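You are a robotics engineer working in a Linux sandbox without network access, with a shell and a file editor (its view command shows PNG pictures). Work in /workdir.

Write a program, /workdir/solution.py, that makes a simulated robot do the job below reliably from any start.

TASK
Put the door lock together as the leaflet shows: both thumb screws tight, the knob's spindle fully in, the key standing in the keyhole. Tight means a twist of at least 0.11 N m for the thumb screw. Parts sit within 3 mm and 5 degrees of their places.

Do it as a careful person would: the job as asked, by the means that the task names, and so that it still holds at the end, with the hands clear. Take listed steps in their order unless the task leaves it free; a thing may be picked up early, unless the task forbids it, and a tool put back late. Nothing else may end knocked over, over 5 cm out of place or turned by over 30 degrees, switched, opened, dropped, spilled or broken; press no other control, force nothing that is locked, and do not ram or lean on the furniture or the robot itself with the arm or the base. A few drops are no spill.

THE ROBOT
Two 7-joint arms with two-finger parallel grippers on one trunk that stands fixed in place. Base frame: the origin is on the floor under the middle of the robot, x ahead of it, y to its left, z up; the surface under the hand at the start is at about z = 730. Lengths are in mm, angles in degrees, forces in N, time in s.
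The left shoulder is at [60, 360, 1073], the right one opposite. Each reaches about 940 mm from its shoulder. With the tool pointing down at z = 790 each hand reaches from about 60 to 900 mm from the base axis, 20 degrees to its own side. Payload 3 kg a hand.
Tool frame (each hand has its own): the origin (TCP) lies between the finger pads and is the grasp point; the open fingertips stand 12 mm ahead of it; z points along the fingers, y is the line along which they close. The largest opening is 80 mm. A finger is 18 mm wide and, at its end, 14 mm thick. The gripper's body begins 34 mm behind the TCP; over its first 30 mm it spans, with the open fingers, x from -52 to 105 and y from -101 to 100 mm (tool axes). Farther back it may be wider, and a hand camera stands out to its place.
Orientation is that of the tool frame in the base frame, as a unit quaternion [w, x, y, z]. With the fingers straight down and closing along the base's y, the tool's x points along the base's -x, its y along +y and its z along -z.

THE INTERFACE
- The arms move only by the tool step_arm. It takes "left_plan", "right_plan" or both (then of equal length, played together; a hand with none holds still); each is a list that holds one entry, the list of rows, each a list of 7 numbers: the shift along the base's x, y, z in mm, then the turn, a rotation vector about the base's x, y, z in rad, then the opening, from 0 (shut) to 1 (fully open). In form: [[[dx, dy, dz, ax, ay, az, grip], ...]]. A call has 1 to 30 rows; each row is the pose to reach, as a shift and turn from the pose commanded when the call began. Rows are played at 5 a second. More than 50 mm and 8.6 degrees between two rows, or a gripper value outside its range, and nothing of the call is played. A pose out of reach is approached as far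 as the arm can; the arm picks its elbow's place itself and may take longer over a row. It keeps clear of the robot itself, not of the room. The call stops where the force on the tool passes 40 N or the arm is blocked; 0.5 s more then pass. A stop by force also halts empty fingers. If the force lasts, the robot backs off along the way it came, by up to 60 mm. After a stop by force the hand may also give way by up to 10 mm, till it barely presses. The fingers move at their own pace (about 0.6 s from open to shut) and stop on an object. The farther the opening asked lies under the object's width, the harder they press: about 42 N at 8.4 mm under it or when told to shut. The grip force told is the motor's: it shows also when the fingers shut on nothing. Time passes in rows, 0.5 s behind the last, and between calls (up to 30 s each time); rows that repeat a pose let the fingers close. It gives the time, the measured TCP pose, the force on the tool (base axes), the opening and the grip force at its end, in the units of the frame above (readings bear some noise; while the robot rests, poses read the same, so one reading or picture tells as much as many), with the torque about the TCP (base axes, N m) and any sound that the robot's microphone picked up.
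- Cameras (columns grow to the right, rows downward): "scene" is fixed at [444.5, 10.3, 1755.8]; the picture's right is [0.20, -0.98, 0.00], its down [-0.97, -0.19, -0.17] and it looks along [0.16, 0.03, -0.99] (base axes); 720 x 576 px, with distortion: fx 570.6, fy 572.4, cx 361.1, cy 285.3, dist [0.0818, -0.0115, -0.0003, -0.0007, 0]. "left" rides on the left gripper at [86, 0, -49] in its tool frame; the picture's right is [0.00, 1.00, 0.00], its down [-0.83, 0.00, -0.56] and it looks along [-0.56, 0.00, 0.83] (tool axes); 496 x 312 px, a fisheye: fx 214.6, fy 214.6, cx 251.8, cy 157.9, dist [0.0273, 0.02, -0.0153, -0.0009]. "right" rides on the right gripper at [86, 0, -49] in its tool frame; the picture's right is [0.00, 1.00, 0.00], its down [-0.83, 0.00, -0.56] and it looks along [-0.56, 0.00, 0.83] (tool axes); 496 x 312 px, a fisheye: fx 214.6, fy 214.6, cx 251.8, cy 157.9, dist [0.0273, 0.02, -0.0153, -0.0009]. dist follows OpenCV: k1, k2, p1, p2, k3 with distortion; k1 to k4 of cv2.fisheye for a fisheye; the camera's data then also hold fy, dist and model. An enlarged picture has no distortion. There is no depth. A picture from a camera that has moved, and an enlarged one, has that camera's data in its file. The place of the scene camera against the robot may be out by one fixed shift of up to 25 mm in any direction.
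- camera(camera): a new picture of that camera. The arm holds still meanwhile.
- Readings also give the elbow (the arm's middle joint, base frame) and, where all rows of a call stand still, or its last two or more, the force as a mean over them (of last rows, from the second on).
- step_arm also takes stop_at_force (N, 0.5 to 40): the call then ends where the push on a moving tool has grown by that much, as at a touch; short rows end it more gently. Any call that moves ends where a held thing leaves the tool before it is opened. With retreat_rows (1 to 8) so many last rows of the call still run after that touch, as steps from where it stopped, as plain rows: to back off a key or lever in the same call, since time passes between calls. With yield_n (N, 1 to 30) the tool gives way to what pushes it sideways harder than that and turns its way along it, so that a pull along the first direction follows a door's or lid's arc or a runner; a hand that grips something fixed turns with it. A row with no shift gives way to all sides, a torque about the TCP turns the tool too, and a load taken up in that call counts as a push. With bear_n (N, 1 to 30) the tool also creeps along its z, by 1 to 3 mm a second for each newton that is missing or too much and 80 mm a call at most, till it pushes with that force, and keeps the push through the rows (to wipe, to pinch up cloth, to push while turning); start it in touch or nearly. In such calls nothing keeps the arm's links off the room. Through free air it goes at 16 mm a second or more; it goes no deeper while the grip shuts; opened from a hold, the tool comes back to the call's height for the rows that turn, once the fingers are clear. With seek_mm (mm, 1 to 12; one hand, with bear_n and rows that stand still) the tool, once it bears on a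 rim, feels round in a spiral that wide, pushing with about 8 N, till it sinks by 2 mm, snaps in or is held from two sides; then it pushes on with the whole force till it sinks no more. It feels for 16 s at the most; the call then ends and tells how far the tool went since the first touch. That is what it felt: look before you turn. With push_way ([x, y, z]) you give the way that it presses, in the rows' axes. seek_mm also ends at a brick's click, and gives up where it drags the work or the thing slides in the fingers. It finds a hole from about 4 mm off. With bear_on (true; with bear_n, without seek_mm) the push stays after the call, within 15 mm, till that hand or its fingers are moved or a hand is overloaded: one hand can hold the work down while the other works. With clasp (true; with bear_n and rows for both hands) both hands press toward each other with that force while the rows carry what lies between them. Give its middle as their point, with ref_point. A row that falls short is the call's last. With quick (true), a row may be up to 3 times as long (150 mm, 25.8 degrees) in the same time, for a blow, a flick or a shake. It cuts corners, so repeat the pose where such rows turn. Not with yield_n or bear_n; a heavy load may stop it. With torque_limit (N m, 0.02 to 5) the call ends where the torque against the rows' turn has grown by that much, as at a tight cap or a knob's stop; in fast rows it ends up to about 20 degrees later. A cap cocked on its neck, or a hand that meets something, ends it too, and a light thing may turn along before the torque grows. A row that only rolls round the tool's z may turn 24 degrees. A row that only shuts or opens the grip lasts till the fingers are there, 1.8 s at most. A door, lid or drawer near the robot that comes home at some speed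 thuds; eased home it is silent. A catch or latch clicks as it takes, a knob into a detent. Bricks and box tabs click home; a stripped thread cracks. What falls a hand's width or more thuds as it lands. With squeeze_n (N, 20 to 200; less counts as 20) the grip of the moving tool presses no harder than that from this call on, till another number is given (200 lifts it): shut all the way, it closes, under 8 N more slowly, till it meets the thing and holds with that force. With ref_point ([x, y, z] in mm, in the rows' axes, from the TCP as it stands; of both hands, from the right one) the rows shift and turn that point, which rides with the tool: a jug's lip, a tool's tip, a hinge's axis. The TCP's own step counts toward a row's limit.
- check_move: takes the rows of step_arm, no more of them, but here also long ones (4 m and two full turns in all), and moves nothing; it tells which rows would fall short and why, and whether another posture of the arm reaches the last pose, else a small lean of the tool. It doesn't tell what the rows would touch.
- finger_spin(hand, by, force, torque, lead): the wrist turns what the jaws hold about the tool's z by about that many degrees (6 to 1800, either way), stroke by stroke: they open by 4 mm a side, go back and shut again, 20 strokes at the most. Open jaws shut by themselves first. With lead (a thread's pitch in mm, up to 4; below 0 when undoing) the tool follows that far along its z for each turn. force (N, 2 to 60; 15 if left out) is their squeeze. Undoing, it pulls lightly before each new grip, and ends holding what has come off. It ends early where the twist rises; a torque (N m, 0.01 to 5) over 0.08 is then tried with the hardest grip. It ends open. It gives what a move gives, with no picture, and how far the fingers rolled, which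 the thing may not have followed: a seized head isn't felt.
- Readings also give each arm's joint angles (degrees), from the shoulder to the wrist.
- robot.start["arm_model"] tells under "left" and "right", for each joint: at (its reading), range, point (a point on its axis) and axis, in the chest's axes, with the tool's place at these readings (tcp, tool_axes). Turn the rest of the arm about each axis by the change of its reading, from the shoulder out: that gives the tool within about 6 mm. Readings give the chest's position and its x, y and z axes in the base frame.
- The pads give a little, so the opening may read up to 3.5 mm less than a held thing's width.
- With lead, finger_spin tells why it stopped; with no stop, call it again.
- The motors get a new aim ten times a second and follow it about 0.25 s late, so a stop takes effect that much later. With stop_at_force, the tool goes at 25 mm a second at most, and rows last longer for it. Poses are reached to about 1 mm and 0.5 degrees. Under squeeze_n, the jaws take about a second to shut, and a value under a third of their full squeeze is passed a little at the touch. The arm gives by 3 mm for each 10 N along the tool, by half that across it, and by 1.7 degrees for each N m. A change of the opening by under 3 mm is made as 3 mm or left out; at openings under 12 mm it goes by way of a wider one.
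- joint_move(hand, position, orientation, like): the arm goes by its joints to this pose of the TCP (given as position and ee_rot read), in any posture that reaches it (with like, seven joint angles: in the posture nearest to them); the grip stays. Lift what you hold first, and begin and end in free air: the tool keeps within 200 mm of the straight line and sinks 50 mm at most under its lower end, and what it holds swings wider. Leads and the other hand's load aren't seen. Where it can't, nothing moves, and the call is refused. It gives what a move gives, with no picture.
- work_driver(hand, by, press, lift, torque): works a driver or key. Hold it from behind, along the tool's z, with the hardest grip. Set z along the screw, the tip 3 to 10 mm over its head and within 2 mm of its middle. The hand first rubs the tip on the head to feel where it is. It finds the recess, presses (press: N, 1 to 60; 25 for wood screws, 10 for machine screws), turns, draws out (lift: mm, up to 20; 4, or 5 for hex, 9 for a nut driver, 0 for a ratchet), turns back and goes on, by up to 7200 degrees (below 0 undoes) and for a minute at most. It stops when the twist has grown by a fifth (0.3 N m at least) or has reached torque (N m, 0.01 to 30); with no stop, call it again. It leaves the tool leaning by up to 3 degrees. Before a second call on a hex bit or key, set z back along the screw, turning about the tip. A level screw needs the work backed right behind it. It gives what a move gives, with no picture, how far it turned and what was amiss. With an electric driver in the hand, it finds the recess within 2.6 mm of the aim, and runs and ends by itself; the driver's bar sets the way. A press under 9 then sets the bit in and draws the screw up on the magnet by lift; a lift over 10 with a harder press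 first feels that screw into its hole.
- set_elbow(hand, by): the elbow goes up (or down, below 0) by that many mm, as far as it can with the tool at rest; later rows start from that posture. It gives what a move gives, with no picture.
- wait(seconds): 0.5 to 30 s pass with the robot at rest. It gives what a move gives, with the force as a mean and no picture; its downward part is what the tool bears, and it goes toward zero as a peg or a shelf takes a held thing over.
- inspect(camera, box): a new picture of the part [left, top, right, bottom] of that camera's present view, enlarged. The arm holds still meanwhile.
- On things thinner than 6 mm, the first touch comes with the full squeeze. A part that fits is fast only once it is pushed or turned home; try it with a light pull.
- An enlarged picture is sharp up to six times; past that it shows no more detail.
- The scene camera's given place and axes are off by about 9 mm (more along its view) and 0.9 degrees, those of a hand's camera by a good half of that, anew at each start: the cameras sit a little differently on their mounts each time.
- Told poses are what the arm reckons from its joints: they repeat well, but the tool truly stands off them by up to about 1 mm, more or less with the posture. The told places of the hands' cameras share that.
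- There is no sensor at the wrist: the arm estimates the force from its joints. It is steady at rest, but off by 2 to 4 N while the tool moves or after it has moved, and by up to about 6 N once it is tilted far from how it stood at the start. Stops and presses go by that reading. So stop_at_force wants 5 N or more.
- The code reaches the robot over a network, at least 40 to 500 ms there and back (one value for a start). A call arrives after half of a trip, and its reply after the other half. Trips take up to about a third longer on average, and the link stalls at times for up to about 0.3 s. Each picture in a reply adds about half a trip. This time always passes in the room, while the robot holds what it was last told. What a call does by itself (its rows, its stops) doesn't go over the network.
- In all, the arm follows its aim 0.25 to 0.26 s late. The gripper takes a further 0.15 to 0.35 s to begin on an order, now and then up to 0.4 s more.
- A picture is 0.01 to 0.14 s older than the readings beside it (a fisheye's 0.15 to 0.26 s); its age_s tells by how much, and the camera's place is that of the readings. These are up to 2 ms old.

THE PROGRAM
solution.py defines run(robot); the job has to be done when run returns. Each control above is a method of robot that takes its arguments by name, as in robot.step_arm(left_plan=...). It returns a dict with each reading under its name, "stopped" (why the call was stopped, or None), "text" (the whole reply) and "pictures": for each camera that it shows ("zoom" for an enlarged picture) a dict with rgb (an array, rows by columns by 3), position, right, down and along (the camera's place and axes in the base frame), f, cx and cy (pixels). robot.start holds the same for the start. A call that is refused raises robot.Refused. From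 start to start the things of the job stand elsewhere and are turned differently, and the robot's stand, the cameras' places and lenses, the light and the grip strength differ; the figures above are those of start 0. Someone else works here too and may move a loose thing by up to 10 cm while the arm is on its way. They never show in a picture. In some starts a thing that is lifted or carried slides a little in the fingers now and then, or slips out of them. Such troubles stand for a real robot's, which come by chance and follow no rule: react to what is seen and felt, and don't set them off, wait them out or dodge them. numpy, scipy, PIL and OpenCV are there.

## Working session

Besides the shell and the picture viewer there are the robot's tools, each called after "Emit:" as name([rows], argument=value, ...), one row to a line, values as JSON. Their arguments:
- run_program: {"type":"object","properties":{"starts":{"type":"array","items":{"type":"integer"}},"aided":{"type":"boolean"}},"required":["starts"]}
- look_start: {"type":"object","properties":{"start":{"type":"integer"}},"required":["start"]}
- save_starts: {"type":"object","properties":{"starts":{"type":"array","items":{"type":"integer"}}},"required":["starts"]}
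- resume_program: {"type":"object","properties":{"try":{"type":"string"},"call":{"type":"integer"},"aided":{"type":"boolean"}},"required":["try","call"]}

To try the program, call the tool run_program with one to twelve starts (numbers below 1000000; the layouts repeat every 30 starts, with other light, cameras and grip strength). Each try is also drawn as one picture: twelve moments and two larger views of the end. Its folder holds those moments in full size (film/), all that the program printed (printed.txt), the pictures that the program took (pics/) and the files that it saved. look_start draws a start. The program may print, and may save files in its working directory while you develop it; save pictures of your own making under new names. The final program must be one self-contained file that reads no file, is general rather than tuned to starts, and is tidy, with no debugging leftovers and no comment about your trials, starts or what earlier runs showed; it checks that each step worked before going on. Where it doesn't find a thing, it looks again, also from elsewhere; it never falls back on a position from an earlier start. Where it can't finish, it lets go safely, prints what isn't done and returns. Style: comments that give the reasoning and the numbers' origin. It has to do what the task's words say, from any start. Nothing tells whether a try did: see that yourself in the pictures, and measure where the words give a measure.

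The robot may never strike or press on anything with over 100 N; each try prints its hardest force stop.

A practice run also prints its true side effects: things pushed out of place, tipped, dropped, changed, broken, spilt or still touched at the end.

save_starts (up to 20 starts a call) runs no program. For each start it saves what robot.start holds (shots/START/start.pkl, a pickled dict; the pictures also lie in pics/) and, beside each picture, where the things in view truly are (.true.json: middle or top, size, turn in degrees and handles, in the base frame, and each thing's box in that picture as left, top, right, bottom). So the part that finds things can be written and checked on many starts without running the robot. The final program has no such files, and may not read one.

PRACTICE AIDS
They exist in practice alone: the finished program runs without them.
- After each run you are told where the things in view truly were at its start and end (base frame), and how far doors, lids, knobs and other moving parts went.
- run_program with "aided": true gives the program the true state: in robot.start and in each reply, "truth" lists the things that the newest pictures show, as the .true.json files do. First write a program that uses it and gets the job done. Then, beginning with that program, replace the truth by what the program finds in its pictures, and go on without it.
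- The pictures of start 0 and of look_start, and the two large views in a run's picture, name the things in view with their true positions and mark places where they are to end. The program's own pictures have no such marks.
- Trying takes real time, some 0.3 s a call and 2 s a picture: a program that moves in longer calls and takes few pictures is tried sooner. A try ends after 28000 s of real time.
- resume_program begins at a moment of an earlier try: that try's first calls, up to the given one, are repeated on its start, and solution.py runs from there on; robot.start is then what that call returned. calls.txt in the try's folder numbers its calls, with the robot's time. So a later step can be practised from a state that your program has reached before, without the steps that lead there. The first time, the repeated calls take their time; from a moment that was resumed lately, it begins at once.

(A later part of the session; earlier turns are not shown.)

```bash
cd /workdir && cat dev/p7_hands.py dev/p8_job.py
```

```text
# ----------------------------------------------------------------------------
# Handling.
# ----------------------------------------------------------------------------


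class Hands(Sight):
    """Takes things, puts them down and puts them into the lock."""

    subject = None  # the thing in work

    def check_hold(self, arm):
        """Measures how the load lies in the fingers. It can only slide and turn between the pads."""
        thing = arm.load
        if not arm.holds():
            raise Trouble(f"the {thing.name} has left the fingers")
        own = [arm.own_view(view) for view in arm.look(np.r_[thing.points - 3, thing.points + 3])]
        others = [(other.shape, inv(arm.T) @ other.T) for other in self.bench.near(thing.points, 5, [thing])
                  if other.depth(thing.points, 6) > 0]
        near, far, frame = (0.5, 0.4, 0.5, 0.6, 1.2, 1.2), (3, 0.7, 3, 1.5, 7, 4), pose(z=6)
        fit = measure(thing.shape, arm.hold, own, near, others, frame, 1)
        slid = measure(thing.shape, arm.hold, own, far, others, frame, 3)
        if gap(slid.T, fit.T, thing.kind.skin) > 1:
            slid = measure(thing.shape, slid.T, own, near, others, frame, 1)
            fit = slid if slid.support > fit.support + 0.06 else fit
        if fit.support < SURE:
            raise Trouble(f"the {thing.name} does not show in the fingers")
        if thing.name == "knob" and not others:
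            fit.T = best_yaw(SPINDLE, fit.T, own, [(KNOB, fit.T)], 90).T
        arm.hold, thing.T = fit.T, arm.T @ fit.T

    def check_lock(self, arm, spread):
        """Measures where the lock stands, if the load lets enough of it show."""
        lock = self.lock()
        fit = measure(lock.shape, lock.T, arm.look(lock.points, 0.55), spread, self.occluders(lock.points, lock))
        if fit.support > SURE:
            self.settle(lock, fit.T)
        elif fit.count > 150:
            raise Trouble("the lock is not where it was")

    def trim(self, arm, goal, keys):
        """The pose next to goal that puts keys (tool frame) best. The arm moves in whole
        millimetres and half degrees, so the choice is among those steps from where it stands."""
        turn = np.rint(2 * twist(goal @ inv(arm.T))[3:]) / 2
        options = []
        for yaw in (0, -0.5, 0.5):
            T = pose(*arm.T[:3, 3]) @ nudge(np.r_[0, 0, 0, turn + [0, 0, yaw]]) @ pose(*-arm.T[:3, 3]) @ arm.T
            T = pose(*np.rint((apply(goal, keys) - apply(T, keys)).mean(0))) @ T
            options.append((np.square(apply(goal, keys) - apply(T, keys))[:, :2].sum() + 0.04 * abs(yaw), T))
        return min(options, key=lambda option: option[0])[1]

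    def reach_around(self, thing, move):
        """Looks at the thing from two heights on the way down, and brings the open fingers around it."""
        arm, grasp, planned, self.subject = move.arm, move.grasp, thing.T, thing
        self.use(arm)
        low = max(28, thing.points[:, 2].max() + 8 + TIP - (thing.T @ grasp.T)[2, 3])
        tilt = 0.3 if tilt_of(thing.T) < 1.5 and thing.name != "cover" else 1.5
        views = []
        for height, spread in ((low + 85, (3, 3, 2.5 * tilt, tilt, tilt, 3)), (low, (1, 1, 1, tilt, tilt, 1.5))):
            self.travel(arm, arm.within_reach(raised(thing.T @ grasp.T, height)), min(OPEN, move.opening + 20))
            views += arm.look(np.r_[thing.points - 8, thing.points + 8])
            if not self.locate(thing, views, spread, 3) or gap(thing.T, planned, thing.kind.skin) > 7:
                raise Trouble(f"the {thing.name} is not where it was")
        goal = self.trim(arm, thing.T @ grasp.T, np.array([(0, -10, 8), (0, 10, 8)]))
        arm.opening = move.opening
        arm.play(arm.between(arm.T, raised(goal, low)) + [raised(goal, low)] * 3)
        if arm.go(goal, step=5, stop_at_force=8) and arm.T[2, 3] > goal[2, 3] + 1.5:
            raise Trouble(f"the fingers met something on the way down to the {thing.name}")

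    def take(self, thing, move):
        """Grips the thing, lifts it a little and sees how it lies in the fingers."""
        arm, grasp = move.arm, move.grasp
        self.reach_around(thing, move)
        hold = inv(arm.T) @ thing.T
        arm.open_to(0)
        if not -4.5 < arm.width - grasp.width < 1.5 or arm.width < 0.2:
            raise Trouble(f"the fingers closed to {arm.width:.1f} mm, not on the {thing.name}")
        # Closing has centred it between the pads, and a round thing also in their grooves.
        x, y, _ = apply(hold @ grasp.T, [0, 0, 6])
        arm.grab(thing, pose(-x if thing.kind.axis and not grasp.leans else 0, -y) @ hold)
        thing.seat = None
        arm.reach(raised(arm.T, 14), step=4)
        arm.reach(raised(arm.T, max(0, self.bench.depth(thing.points, 2, [thing]) + 8)), step=6)
        self.check_hold(arm)

    def let_go(self, arm, width, side=1.5):
        arm.load = None
        arm.open_to(width + 2 * side)
        if tilt_of(arm.T) < 132:  # a hand that lies flat has the thing over its fingers
            arm.reach(arm.T @ pose(z=-28), step=6)
        self.rise(arm)

    def rise(self, arm):
        """Straight up, till the fingers are well over the thing in work."""
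        arm.reach(raised(arm.T, np.clip(self.subject.points[:, 2].max() + 8 + TIP - arm.T[2, 3], 30, 60)), step=8)

    def set_down(self, move):
        """Puts the load on the table at the move's goal. If it is to tip over there, sees how it has come to lie."""
        arm, thing, tips = move.arm, move.arm.load, tilt_of(move.goal) > 1
        if tips:  # here the hand's pose has to be as planned, not the thing's
            move.goal = move.goal @ move.grasp.T @ arm.hold
            move.goal = raised(move.goal, max(0, self.bench.table - apply(move.goal, thing.shape.points)[:, 2].min()))
        self.travel(arm, raised(move.goal, 20) @ inv(arm.hold))
        self.check_hold(arm)
        goal = raised(move.goal, move.drop) @ inv(arm.hold)
        arm.reach(raised(goal, 18))
        if arm.go(goal, step=3, stop_at_force=7) and arm.holds() and arm.T[2, 3] > goal[2, 3] + 3.5:
            self.add("something", pose(*apply(move.goal, thing.shape.middle)[:2], self.bench.table))
            raise Trouble(f"something lies where the {thing.name} was to go")
        self.settle(thing, move.goal)
        self.let_go(arm, move.grasp.width, 3)
        if tips:
            self.find_again(thing)

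    def insert(self, move, seat):
        """Lowers the load into its seat (a pose in the case's frame), still holding it. Where it
        lands on something, it is lifted, measured anew and tried again, then a little to each side."""
        arm, thing = move.arm, move.arm.load

        def tool(height, aside=(0, 0)):
            return raised(self.case.T @ pose(*aside) @ seat, height) @ inv(arm.hold)

        def check(spread):
            self.check_hold(arm)
            self.check_lock(arm, spread)

        clear = max(0, self.bench.depth(apply(self.case.T @ seat, thing.kind.skin), 4, [thing])) + 4
        self.travel(arm, arm.within_reach(tool(clear + 15)))
        check((2, 2, 1, 0.15, 0.15, 1))
        for aside in ((0, 0), (0, 0), (0.8, 0), (-0.8, 0), (0, 0.8), (0, -0.8)):
            arm.reach(tool(clear), step=15)
            check((0.4, 0.4, 0.4, 0.1, 0.1, 0.3))
            held = Grasp(inv(arm.hold), move.grasp.width)
            if gap(held.T, move.grasp.T, FINGER_POINTS) > 1.5:
                release = self.bench.release(arm, thing, held, self.case.T @ seat, thing.kind.drops)
                if not release:
                    raise Trouble(f"the {thing.name} has slid too far in the fingers")
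                move.drop = release[1]
            goal = self.trim(arm, tool(move.drop, aside), apply(arm.hold, thing.kind.keys))
            arm.go(raised(goal, round(arm.T[2, 3] - goal[2, 3])))
            stopped = arm.go(goal, step=2, stop_at_force=7)
            check((0.6, 0.6, 0.4, 0.1, 0.1, 0.5))
            over = apply(inv(self.case.T) @ thing.T, thing.kind.keys) - apply(seat, thing.kind.keys)
            log('insert', bool(stopped), over.round(1).tolist(), arm.force)
            if over[:, 2].max() < move.drop + 1.3:
                return
            arm.reach(raised(arm.T, max(0, clear - over[:, 2].min())), step=4)
        raise Trouble(f"the {thing.name} does not go in")


# ----------------------------------------------------------------------------
# The job.
# ----------------------------------------------------------------------------

# A screw meets its thread with the tip 18.8 mm up, and is home at 14.5 mm. The thread is M5 x 0.8.
THREAD, HOME, PITCH = 18.8, 14.5, 0.8
TIGHT = 0.13  # N m: a fifth over the 0.11 asked for, and just under where the pads slip on the head
# The leaflet's steps: each part with its seat in the case's frame.
STEPS = [("dead bolt", pose(27.7, -13, FLOOR)), *(("lever", pose(*PIVOT, FLOOR + 2.85 * k)) for k in (1, 2, 3)),
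         ("latch bolt", pose(52.3, 34.1, FLOOR)), ("follower", pose(*HUB, FLOOR)), ("spring", pose(*SPRING_PIN, FLOOR)),
         ("cover", pose(z=RIM)), *(("thumb screw", pose(*at, THREAD - 0.5)) for at in BOSSES),
         ("knob", pose(*HUB, 6.1)), ("key", pose(*KEYHOLE, FLOOR))]


class Job(Hands):
    def __init__(self, robot):
        super().__init__(robot)
        self.done = 0  # how many of the steps

    def persist(self, step, *arguments):
        """Repeats a step till it tells that it is done; after trouble, finds out how things stand first."""
        troubled, last = False, "it does not come right"
        for _ in range(10):
            try:
                if troubled:
                    self.recover()
                troubled = False
                if step(*arguments):
                    return
            except Trouble as trouble:
                troubled, last = True, trouble
                log('TROUBLE', trouble)
                print(f"Trying again: {trouble}.")
        raise Stuck(last)

    def put_away(self, arm):
        """Sets the load down on a free place near by."""
        thing = arm.load
        arm.reach(raised(arm.T, max(0, self.bench.depth(thing.points, 2, [thing]) + 8)), step=5)
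        held = Move(0, arm, Grasp(inv(arm.hold), arm.gripped + 1), 0)
        move = (thing.kind.lies is None and self.bench.detour(thing, [held], thing.middle)) or self.bench.righting(thing, [held])
        if not move:
            raise Stuck(f"there is no place to set the {thing.name} down")
        self.set_down(move)

    def recover(self):
        """Empties the hands, then makes sure of the thing in work and of the lock."""
        for arm in self.arms:
            if arm.holds():
                self.put_away(arm)
            elif arm.T[2, 3] < self.bench.table + 150:
                arm.load = None
                arm.open_to(max(arm.width + 5, arm.opening))
                arm.go(raised(arm.T, 40), step=8)
            arm.load = None
        for thing in dict.fromkeys([self.lock(), self.subject]):
            if thing:
                self.find_again(thing)

    def get_bearings(self):
        """Calibrates both cameras and finds the things."""
        self.case, self.bench.things, shots, views = None, [], {}, []
        for arm in self.arms:
            self.use(arm)
            shots[arm] = self.see_fingers(arm)
            views += self.survey(arm)
        self.case, heights = self.add("case", self.find_case(views)[0]), []
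        for arm in self.arms[::-1]:
            if not self.calibrate(arm, shots[arm]):
                self.case = None
                raise Trouble("the case does not show from near by")
            heights.append(self.case.T[2, 3])
            log('calibrated', arm.name, twist(arm.mounting), self.case.T[:3, 3], yaw_of(self.case.T))
        self.bench.table = float(np.mean(heights))
        self.find_parts(views)
        return True

    def set_aside(self, thing, place):
        """Takes a loose part off another, or out of the room that the work at place needs."""
        bench = self.bench
        bench.reserved = Thing("workplace", place)
        move = bench.detour(thing, bench.takes(thing), thing.middle) or bench.righting(thing, bench.takes(thing))
        bench.reserved = None
        if not move:
            raise Stuck(f"there is no place to set the {thing.name} aside")
        log('== aside', thing.name, move.arm.name, move.goal[:3, 3], 'cost', round(move.cost, 1))
        self.take(thing, move)
        self.set_down(move)

    def find_missing(self):
        """Searches again for a part that the first look missed; it may lie under the cover."""
        missing = [name for name in LOOSE if not self.bench.all(name)]
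        if missing:
            T = self.search(missing[0])
            if T is None:
                self.set_aside(self.bench.all("cover")[0], self.bench.all("cover")[0].T)
                T = self.search(missing[0])
            if T is None:
                raise Stuck(f"the {missing[0]} cannot be found")
            self.add(missing[0], T)
        return len(missing) < 2

    def make_room(self):
        """Takes the cover off any part that it lies on, and brings the case where both hands reach all of it."""
        bench, case, cover = self.bench, self.case, self.bench.all("cover")[0]
        place, blocking = bench.workplace(case)
        if place is None:
            raise Stuck("there is no room to work")
        log('workplace', place[:2, 3], yaw_of(place), [b.name for b in blocking])
        if any(cover.depth(thing.points, 0) > 0 for thing in bench.things if thing.name in LOOSE and thing is not cover):
            blocking = [cover]
        if blocking:
            self.set_aside(blocking[0], place)
            return False
        if place is not case.T:
            move = bench.cheapest(case, bench.takes(case)[:10], [place], [0])
            self.take(case, move)
            self.set_down(move)
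            self.check_lock(move.arm, (2, 2, 1, 0.15, 0.15, 1))
        return True

    def sits(self, thing, seat):
        """Whether a part is well within the 3 mm and 5 degrees allowed; if so, it is noted as part of the lock."""
        off = twist(inv(self.case.T @ seat) @ thing.T)
        off[5] = wrap(off[5], 360 / len(thing.kind.turns)) * (thing.name != "thumb screw")
        if norm(off[:3]) < 2 and norm(off[3:]) < 3.5:
            thing.seat = seat @ pose(*off[:2], 0, off[5])
            thing.T = self.case.T @ thing.seat
        return thing.seat is not None

    def install(self, name, seat):
        """One go at a step: the part into its seat, or else to a place where it can be taken better."""
        bench, goals = self.bench, [self.case.T @ seat @ pose(yaw=turn) for turn in KINDS[name].turns]
        loose = [thing for thing in bench.all(name) if thing.seat is None]
        if any(self.sits(thing, seat) for thing in loose):
            return True
        # A part that has ended up on the lock comes first: it is in the way of the others.
        loose = [thing for thing in loose if bench.covers(self.case, self.case.T, [thing])] or loose
        routes = [route for route in ((*bench.route(thing, goals), thing) for thing in loose) if route[0]]
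        if not routes:
            raise Stuck(f"no hand can bring the {name} to its place")
        move, final, thing = min(routes, key=lambda route: route[0].cost + 5 * (not route[1]))
        arm = move.arm
        log('==', name, arm.name, final, 'cost', round(move.cost, 1), 'grasp', move.grasp.T[:3, 3], np.round(np.r_[lean_and_heading(move.grasp.T)]), move.opening, move.drop)
        self.take(thing, move)
        if not final:
            self.set_down(move)
            return False
        if name == "knob":  # only now is it known how the spindle is turned
            move = bench.cheapest(thing, [Move(0, arm, Grasp(inv(arm.hold), move.grasp.width), 0)], goals, [0])
            if not move:
                raise Trouble("the knob cannot be put in as it is held")
        seat = inv(self.case.T) @ move.goal
        self.insert(move, seat)
        self.let_go(arm, move.grasp.width)
        self.check_lock(arm, (0.6, 0.6, 0.5, 0.1, 0.1, 0.5))
        thing.T = self.case.T @ seat
        if not self.locate(thing, arm.look(np.r_[thing.points - 3, thing.points + 3]), (1, 1, 1, 1, 1, 2)):
            raise Trouble(f"the {name} does not show in its seat")
        log('seated', twist(inv(self.case.T @ seat) @ thing.T))
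        return self.sits(thing, seat)

    def screw_height(self, arm, screw):
        """Measures how high a screw stands in its hole, from the hand above it."""
        self.check_lock(arm, (2, 2, 0.5, 0.1, 0.1, 1.5))
        views = arm.look(np.r_[screw.points - 4, screw.points + 4])
        fit = measure(SCREW, screw.T, views, (0.2, 0.2, 2.5, 0.3, 0.3, 0.1), self.occluders(screw.points, screw))
        if fit.support < SURE:
            screw.seat = None
            raise Stuck("a thumb screw has left its hole")
        screw.seat = pose(*screw.seat[:2, 3], (inv(self.case.T) @ fit.T)[2, 3])
        screw.T = self.case.T @ screw.seat
        return screw.seat[2, 3]

    def tighten(self, screw):
        """One go at turning a screw home: done when the wrist has felt the twist and the head is seen to be down."""
        self.subject = screw
        moves = [move for move in self.bench.takes(screw) if not move.grasp.leans]
        if not moves:
            raise Stuck("no hand can reach a thumb screw")
        move = min(moves, key=lambda move: move.cost + abs(move.arm.roll(screw.T @ move.grasp.T)[0]) / 60
                   + norm(move.arm.T[:3, 3] - screw.middle) / 200)
        arm = move.arm
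        self.use(arm)
        self.travel(arm, raised(screw.T @ move.grasp.T, 30), 26)
        upright = hand_at((0, 0, 0), lean_and_heading(arm.T)[1])
        height = self.screw_height(arm, screw)
        goal = self.trim(arm, pose(*apply(screw.T, move.grasp.T[:3, 3])) @ upright, np.zeros((1, 3)))
        arm.go(raised(goal, 30))
        if arm.go(goal, step=5, stop_at_force=8) and arm.T[2, 3] > goal[2, 3] + 1.5:
            raise Trouble("the fingers met something on the way down to a thumb screw")
        # A turn more than it should take; no more, since slipping pads climb off the head.
        left, stopped = 360 * (max(0, height - HOME) / PITCH + 1), None
        while left > 30 and not stopped:
            arm.call("finger_spin", hand=arm.name, by=min(left, 900), lead=PITCH, torque=TIGHT)
            left -= max(arm.reply["fingers rolled"], 90)
            stopped = arm.reply["stopped"]
        felt = "torque asked for" in str(stopped)
        arm.opening = max(arm.width, 24)
        self.rise(arm)
        height = self.screw_height(arm, screw)
        log('screw', height, felt, self.case.T[:2, 3], yaw_of(self.case.T))
        return felt and height < HOME + 1.2

    def run(self):
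        for step in (self.get_bearings, self.find_missing, self.make_room):
            self.persist(step)
        self.assemble()

    def assemble(self):
        for name, seat in STEPS[self.done:]:
            save_state(self, self.done)
            self.persist(self.install, name, seat)
            if name == "thumb screw":
                self.persist(self.tighten, min(self.bench.all(name), key=lambda screw: norm(screw.T[:3, 3] - apply(self.case.T, seat[:3, 3]))))
            self.done += 1

    def withdraw(self):
        """Lets go of what is still held, as low as it will go, and takes both hands away."""
        for arm in self.arms:
            try:
                if arm.holds():
                    arm.go(raised(arm.T, self.bench.table - arm.T[2, 3]), step=4, stop_at_force=7)
                    self.let_go(arm, arm.width, 4)
                arm.load = None
                self.park(arm)
            except Trouble as trouble:
                print(f"While withdrawing: {trouble}.")


def run(robot):
    job = Job(Spy(robot))
    try:
        job.run()
        print("The lock is put together.")
    except Stuck as reason:
        log('STUCK', reason)
        print(f"Stopped, because {reason}. Not done: {', '.join(name for name, _ in STEPS[job.done:])}.")
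    finally:
        job.withdraw()
```

```bash
cd /workdir && sed -n 100,150p dev/p2_view.py; cat dev/t19.py dev/hooks.py dev/ckpt.py dev/e14.py dev/mk.sh
```

```text
        slope = np.linalg.norm(profile[:, 2:] - profile[:, :-2], axis=2) / 2
        left, mid, right = slope[:, :-2], slope[:, 1:-1], slope[:, 2:]
        offsets = offsets[2:-2] + 0.5 * (left - right) / np.minimum(left - 2 * mid + right, -1e-6)
        # Grain and wood figure stay under about 0.03 per pixel; real edges saturate the weight.
        sure = np.where((mid >= left) & (mid > right), mid ** 2 / (mid ** 2 + 0.04 ** 2), 0)
        best = np.argmax(sure * np.sqrt(mid) / (1 + (offsets / (0.5 * reach)) ** 2), axis=1)
        rows = np.arange(len(uv))
        return np.clip(offsets[rows, best], -reach, reach), sure[rows, best]

    def response(self, radius):
        """Tolerant edge maps at half size; radius is in pixels of the full picture."""
        radius = min((1, 2, 3, 5, 8), key=lambda step: abs(step - radius / 2))
        if not self.maps:
            self.maps[0] = np.uint8(255 * edge_maps(self.tone, 0.06)).reshape(BINS, 248, 2, 248, 2).max((2, 4))
        if radius not in self.maps:
            self.maps[radius] = tolerant(self.maps[0], radius)
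        return self.maps[radius]

    def unexplained(self, others, middle, scale, half):
        """Tolerant maps of the edges that the others do not account for: half cells of scale pixels around middle."""
        maps = np.uint8(100 * edge_maps(self.tone, 0.06))
        for shape, T in [*others, *self.blockers]:
            _, uv, normal = self.lines(T, *self.samples(shape, T, others, 2.0))
            for (u, v), k in zip(np.rint(uv).astype(int), direction_bin(normal)):
                maps[np.arange(k - 2, k + 3) % BINS, v - 3:v + 4, u - 3:u + 4] = 0
        warp = np.c_[scale * np.eye(2), middle - scale * half]
        maps = np.array([cv2.warpAffine(m, warp, (2 * half + 1,) * 2, flags=cv2.INTER_LINEAR | cv2.WARP_INVERSE_MAP)
                         for m in tolerant(maps, round(scale))])
        return np.uint8(np.maximum(maps - 0.3 * np.roll(maps, BINS // 2, 0), 0))


class Fit:
    """A measured pose. support is the share of the expected edges that the pictures show."""

    def __init__(self, T, support, information, count):
        self.T, self.support, self.information, self.count = T, float(support), information, count
        # For comparing unlike poses: a quarter of any outline finds some edge by chance.
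        self.evidence = (self.support - 0.25) * math.sqrt(count)


def refine(shape, T, views, spread, frame, start=np.zeros(6), others=(), reaches=(1.6, 1.0, 0.6, 0.45)):
    """Least squares on the edges. The pose is T moved by a twist in frame, whose standard
    deviations beforehand are spread; each round looks for edges within its reach (mm)."""
    local, v = inv(frame) @ T, np.array(start, float)
    prior = np.diag(1 / np.square(spread))
    samples = [view.samples(shape, frame @ nudge(v) @ local, others) for view in views]
    used = [(view, s) for view, s in zip(views, samples) if len(s[0]) >= 12]
    count = sum(len(s[0]) for _, s in used)
    information, support = np.zeros((6, 6)), 0.0
    for reach in reaches:
        T = frame @ nudge(v) @ local
exec(open('/workdir/dev/replay.py').read())
def exact_yaw(shape,T,view,others,period,power=0.5,slack=0.5):
    gx,gy=(cv2.Sobel(view.tone,cv2.CV_32F,*order,scale=1/8) for order in ((1,0),(0,1)))
    scores=[]
    for yaw in range(period):
        turned=T@pose(yaw=yaw)
        seen,uv,normal=view.lines(turned,*view.samples(shape,turned,others,2.0))
        shifts=np.mgrid[-4:5,-4:5].reshape(2,-1).T*slack/4*view.f/seen[:,2].mean()
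        grid=np.float32(uv+shifts[:,None])
        across=sum(cv2.remap(g,grid,None,cv2.INTER_LINEAR)*n[:,None] for g,n in zip((gx,gy),normal.T))
        scores.append((np.linalg.norm(across,axis=2)**power-0.015**power).sum(1).max())
    return T@pose(yaw=int(np.argmax(scores))),max(scores)
for d in sorted(glob.glob('runs/02[347]_*')):
    if not os.path.exists(d+'/log.txt'): continue
    L=[l for l in open(d+'/log.txt') if 'knob hand' in l]
    if not L or 'calibrated left' not in open(d+'/log.txt').read(): continue
    n=int(d.split('start')[1]); kt=[t for t in truth(n%30) if t['name']=='door knob'][0]
    if kt['tilt']>5: continue
    S=Job(FakeRobot(n%30)); txt=open(d+'/log.txt').read()
    for a in S.arms: a.mounting=nudge([float(x) for x in re.search(rf'calibrated {a.name} \[([^\]]*)\]',txt).group(1).split()])
    arm=S.arms['== knob right' in txt]; out=[]; hold=None
    for c in sorted({int(re.search(r' c(\d+)\]',l).group(1)) for l in L})[:3]:
        P=pic_of(d,c)
        if not P: continue
        v=View(P[0],arm); v.blockers=[(FINGER_SHADE,v.tool@T) for T in finger_poses(45)]; own=arm.own_view(v)
        if hold is None:
            true=pose(0,0,60.3,0,180)@pose(yaw=kt['yaw']-yaw_of(v.tool@DOWN)); hold=pose(0,0,60.3,0,180); th=wrap(kt['yaw']-yaw_of(v.tool@DOWN),90)
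        f=measure(KNOB,hold,[own],(2,.7,2,1.5,4,4),(),pose(z=6),2); f=measure(KNOB,f.T,[own],(.5,.4,.5,.6,1.2,1.2),(),pose(z=6),1)
        err=lambda T:round(wrap(yaw_of(inv(true)@T),90),1)
        a=best_yaw(SPINDLE,f.T,[own],[(KNOB,f.T)],90); hold=a.T
        out.append([err(exact_yaw(SPINDLE,f.T,own,[(KNOB,f.T)],90,p,sl)[0]) for p,sl in ((0.3,0.6),(0.5,0.6),(1,0.6),(0.5,1))])
    print(n,'view',round(th),'f',round(v.f),out)
# ---- dev only ----
import pickle, os, time
np.set_printoptions(precision=2, suppress=True, linewidth=200)
LOG = open('log.txt', 'w'); COUNT = [0]; CLOCK = [0]
def log(*a):
    print(f'[{CLOCK[0]:.0f}s c{CALLS[0]}]', *a, file=LOG, flush=True)
CALLS = [0]
class Spy:
    def __init__(s, robot): s._r = robot; s.start = robot.start; s.Refused = robot.Refused
    def __getattr__(s, name):
        f = getattr(s._r, name)
        def g(**kw):
            r = f(**kw); CALLS[0] += 1; CLOCK[0] = r.get('t', CLOCK[0])
            if r.get('truth'): s.truth = r['truth']
            if name == 'finger_spin': log('  keys', [k for k in r if not k.startswith(('left', 'right'))]) if CALLS[0] % 50 == 0 or not hasattr(Spy, 'seen') else 0; Spy.seen = 1
            extra = [l for l in r['text'].split('\n') if not l.startswith(('t:', 'left_', 'right_', 'chest', 'left joints', 'right joints')) and l.strip()]
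            if extra and name != 'inspect': log('  !', name, {k: v for k, v in kw.items() if 'plan' not in k}, ' | '.join(extra).replace('; the commanded pose now lies on the row\'s line, as far along as the tool got', '')[:400])
            return r
        return g
def name_of(shape): return next((k.name for k in KINDS.values() if k.shape is shape), 'other')
_measure = measure
def measure(shape, T, views, spread, others=(), frame=None, tries=2):
    fit = _measure(shape, T, views, spread, others, frame, tries)
    fr = pose(*apply(T, shape.middle)) if frame is None else frame
    COUNT[0] += 1
    sd = np.sqrt(np.diag(np.linalg.inv(fit.information + np.diag(1 / np.square(spread)))))
    log(f'  fit {COUNT[0]} {name_of(shape)} {"hand" if views[0].told is MOUNT else ""} v{len(views)} n{fit.count} s{fit.support:.2f} d', twist(inv(fr) @ fit.T @ inv(T) @ fr), 'sd', sd)
    v = max(views[-4:], key=lambda v: len(v.samples(shape, fit.T, (), 12)[0]) * v.f); im = cv2.resize(v.rgb[:, :, ::-1], None, fx=1.5, fy=1.5, interpolation=cv2.INTER_CUBIC)
    p, d = v.samples(shape, fit.T, others, 5)
    for q in v.pixels(apply(inv(v.camera) @ fit.T, p)): cv2.circle(im, tuple(np.int32(((q + .5) * 1.5 - .5) * 16)), 10, (255, 0, 255), -1, cv2.LINE_AA, 4)
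    cv2.putText(im, f'{COUNT[0]} {name_of(shape)} {fit.support:.2f}', (5, 20), 0, 0.7, (255, 0, 0), 2)
    os.makedirs('fits', exist_ok=True); cv2.imwrite(f'fits/{COUNT[0]:03d}.jpg', im)
    return fit
def true_things(truth, table=730):
    names = {'lock case': 'case', 'lock lever': 'lever', 'square-holed follower': 'follower', 'latch spring': 'spring', 'lock cover': 'cover', 'door knob': 'knob', 'iron key': 'key'}
    out = []
    for t in truth:
        n = names.get(t['name'], t['name'])
        if n not in KINDS: continue
        sh = KINDS[n].shape; z = t['foot_top_z'][0]
        out.append(Thing(n, pose(*t['centre'][:2], z, t['yaw']) @ pose(*-sh.middle[:2])))
    return out
# dev checkpoints: state saved before each step, for resume_program
def save_state(job, tag):
    st=dict(table=job.bench.table, outline=job.bench.outline, things=[(t.name,t.T,t.seat) for t in job.bench.things],
            arms=[(a.mounting,a.wood,a.bias,a.opening) for a in job.arms], calls=CALLS[0], t=CLOCK[0])
    pickle.dump(st,open(f'state_{tag}.pkl','wb')); log('## checkpoint',tag,'call',CALLS[0])
def load_state(job, st):
    job.bench.table, job.bench.outline = st['table'], st['outline']
    for n,T,seat in st['things']: job.add(n,T).seat=seat
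    job.case=job.bench.all('case')[0]
    for a,(m,w,b,o) in zip(job.arms,st['arms']): a.mounting,a.wood,a.bias,a.opening=m,w,b,o; a.read(job.robot.start)
    CALLS[0]=st['calls']
def resumed(robot, start):
    spy=Spy(robot); old=pickle.load(open(start,'rb'))
    spy.start={**old, **robot.start, 'pictures': old['pictures']}
    return spy

def run(robot):
    job = Job(resumed(robot, '/workdir/shots/15/start.pkl'))
    load_state(job, pickle.load(open('/workdir/runs/027_start105/state_1.pkl','rb')))
    for a in job.arms: a.wood=np.r_[a.wood,4.5][:3]
    arm=job.arms[0]; J=lambda: np.round(arm.reply['left_joint angles']).tolist()
    print('start',J(),arm.reply['left_elbow'])
    goals=[job.case.T@STEPS[1][1]]
    move,thing=min(((job.bench.route(t,goals)[0],t) for t in job.bench.all('lever')),key=lambda r:r[0].cost)
    goal=arm.within_reach(raised(thing.T@move.grasp.T,113)); up=raised(arm.T,goal[2,3]-arm.T[2,3])
    arm.opening=50; arm.go(up); print('up',J())
    way=arm.between(arm.T,goal)
    for k in range(0,len(way),4):
        arm.play(way[k:k+4]); print(k,J(),arm.reply['left_elbow'])
    low=raised(goal,-85)
    r=job.robot.check_move(left_plan=[[[0,0,-85,0,0,0,0.6]]]); print(r['text'][:700]); print([k for k in r])
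    park=hand_at((470,480,1060),-60)
    arm.go(raised(arm.T,80),park); print('park',J())
    x,y,z,w=Rotation.from_matrix(park[:3,:3]).as_quat()
    t=arm.reply['t']; arm.call('joint_move',hand='left',position=[470,480,1060],orientation=[w,x,y,z],like=[0,-10,0,130,0,55,-70]); print('jm',J(),arm.reply['t']-t,arm.reply['text'][-300:])
    way=arm.between(arm.T,goal)
    for k in range(0,len(way),4):
        arm.play(way[k:k+4]); print(k,J(),arm.reply['left_elbow'])
    print(arm.go(low),J(),gap(arm.T,low,FINGER_POINTS))
#!/bin/bash
cd /workdir; cat "$@" > solution.py; python3 -c "import ast;ast.parse(open('solution.py').read())"
```

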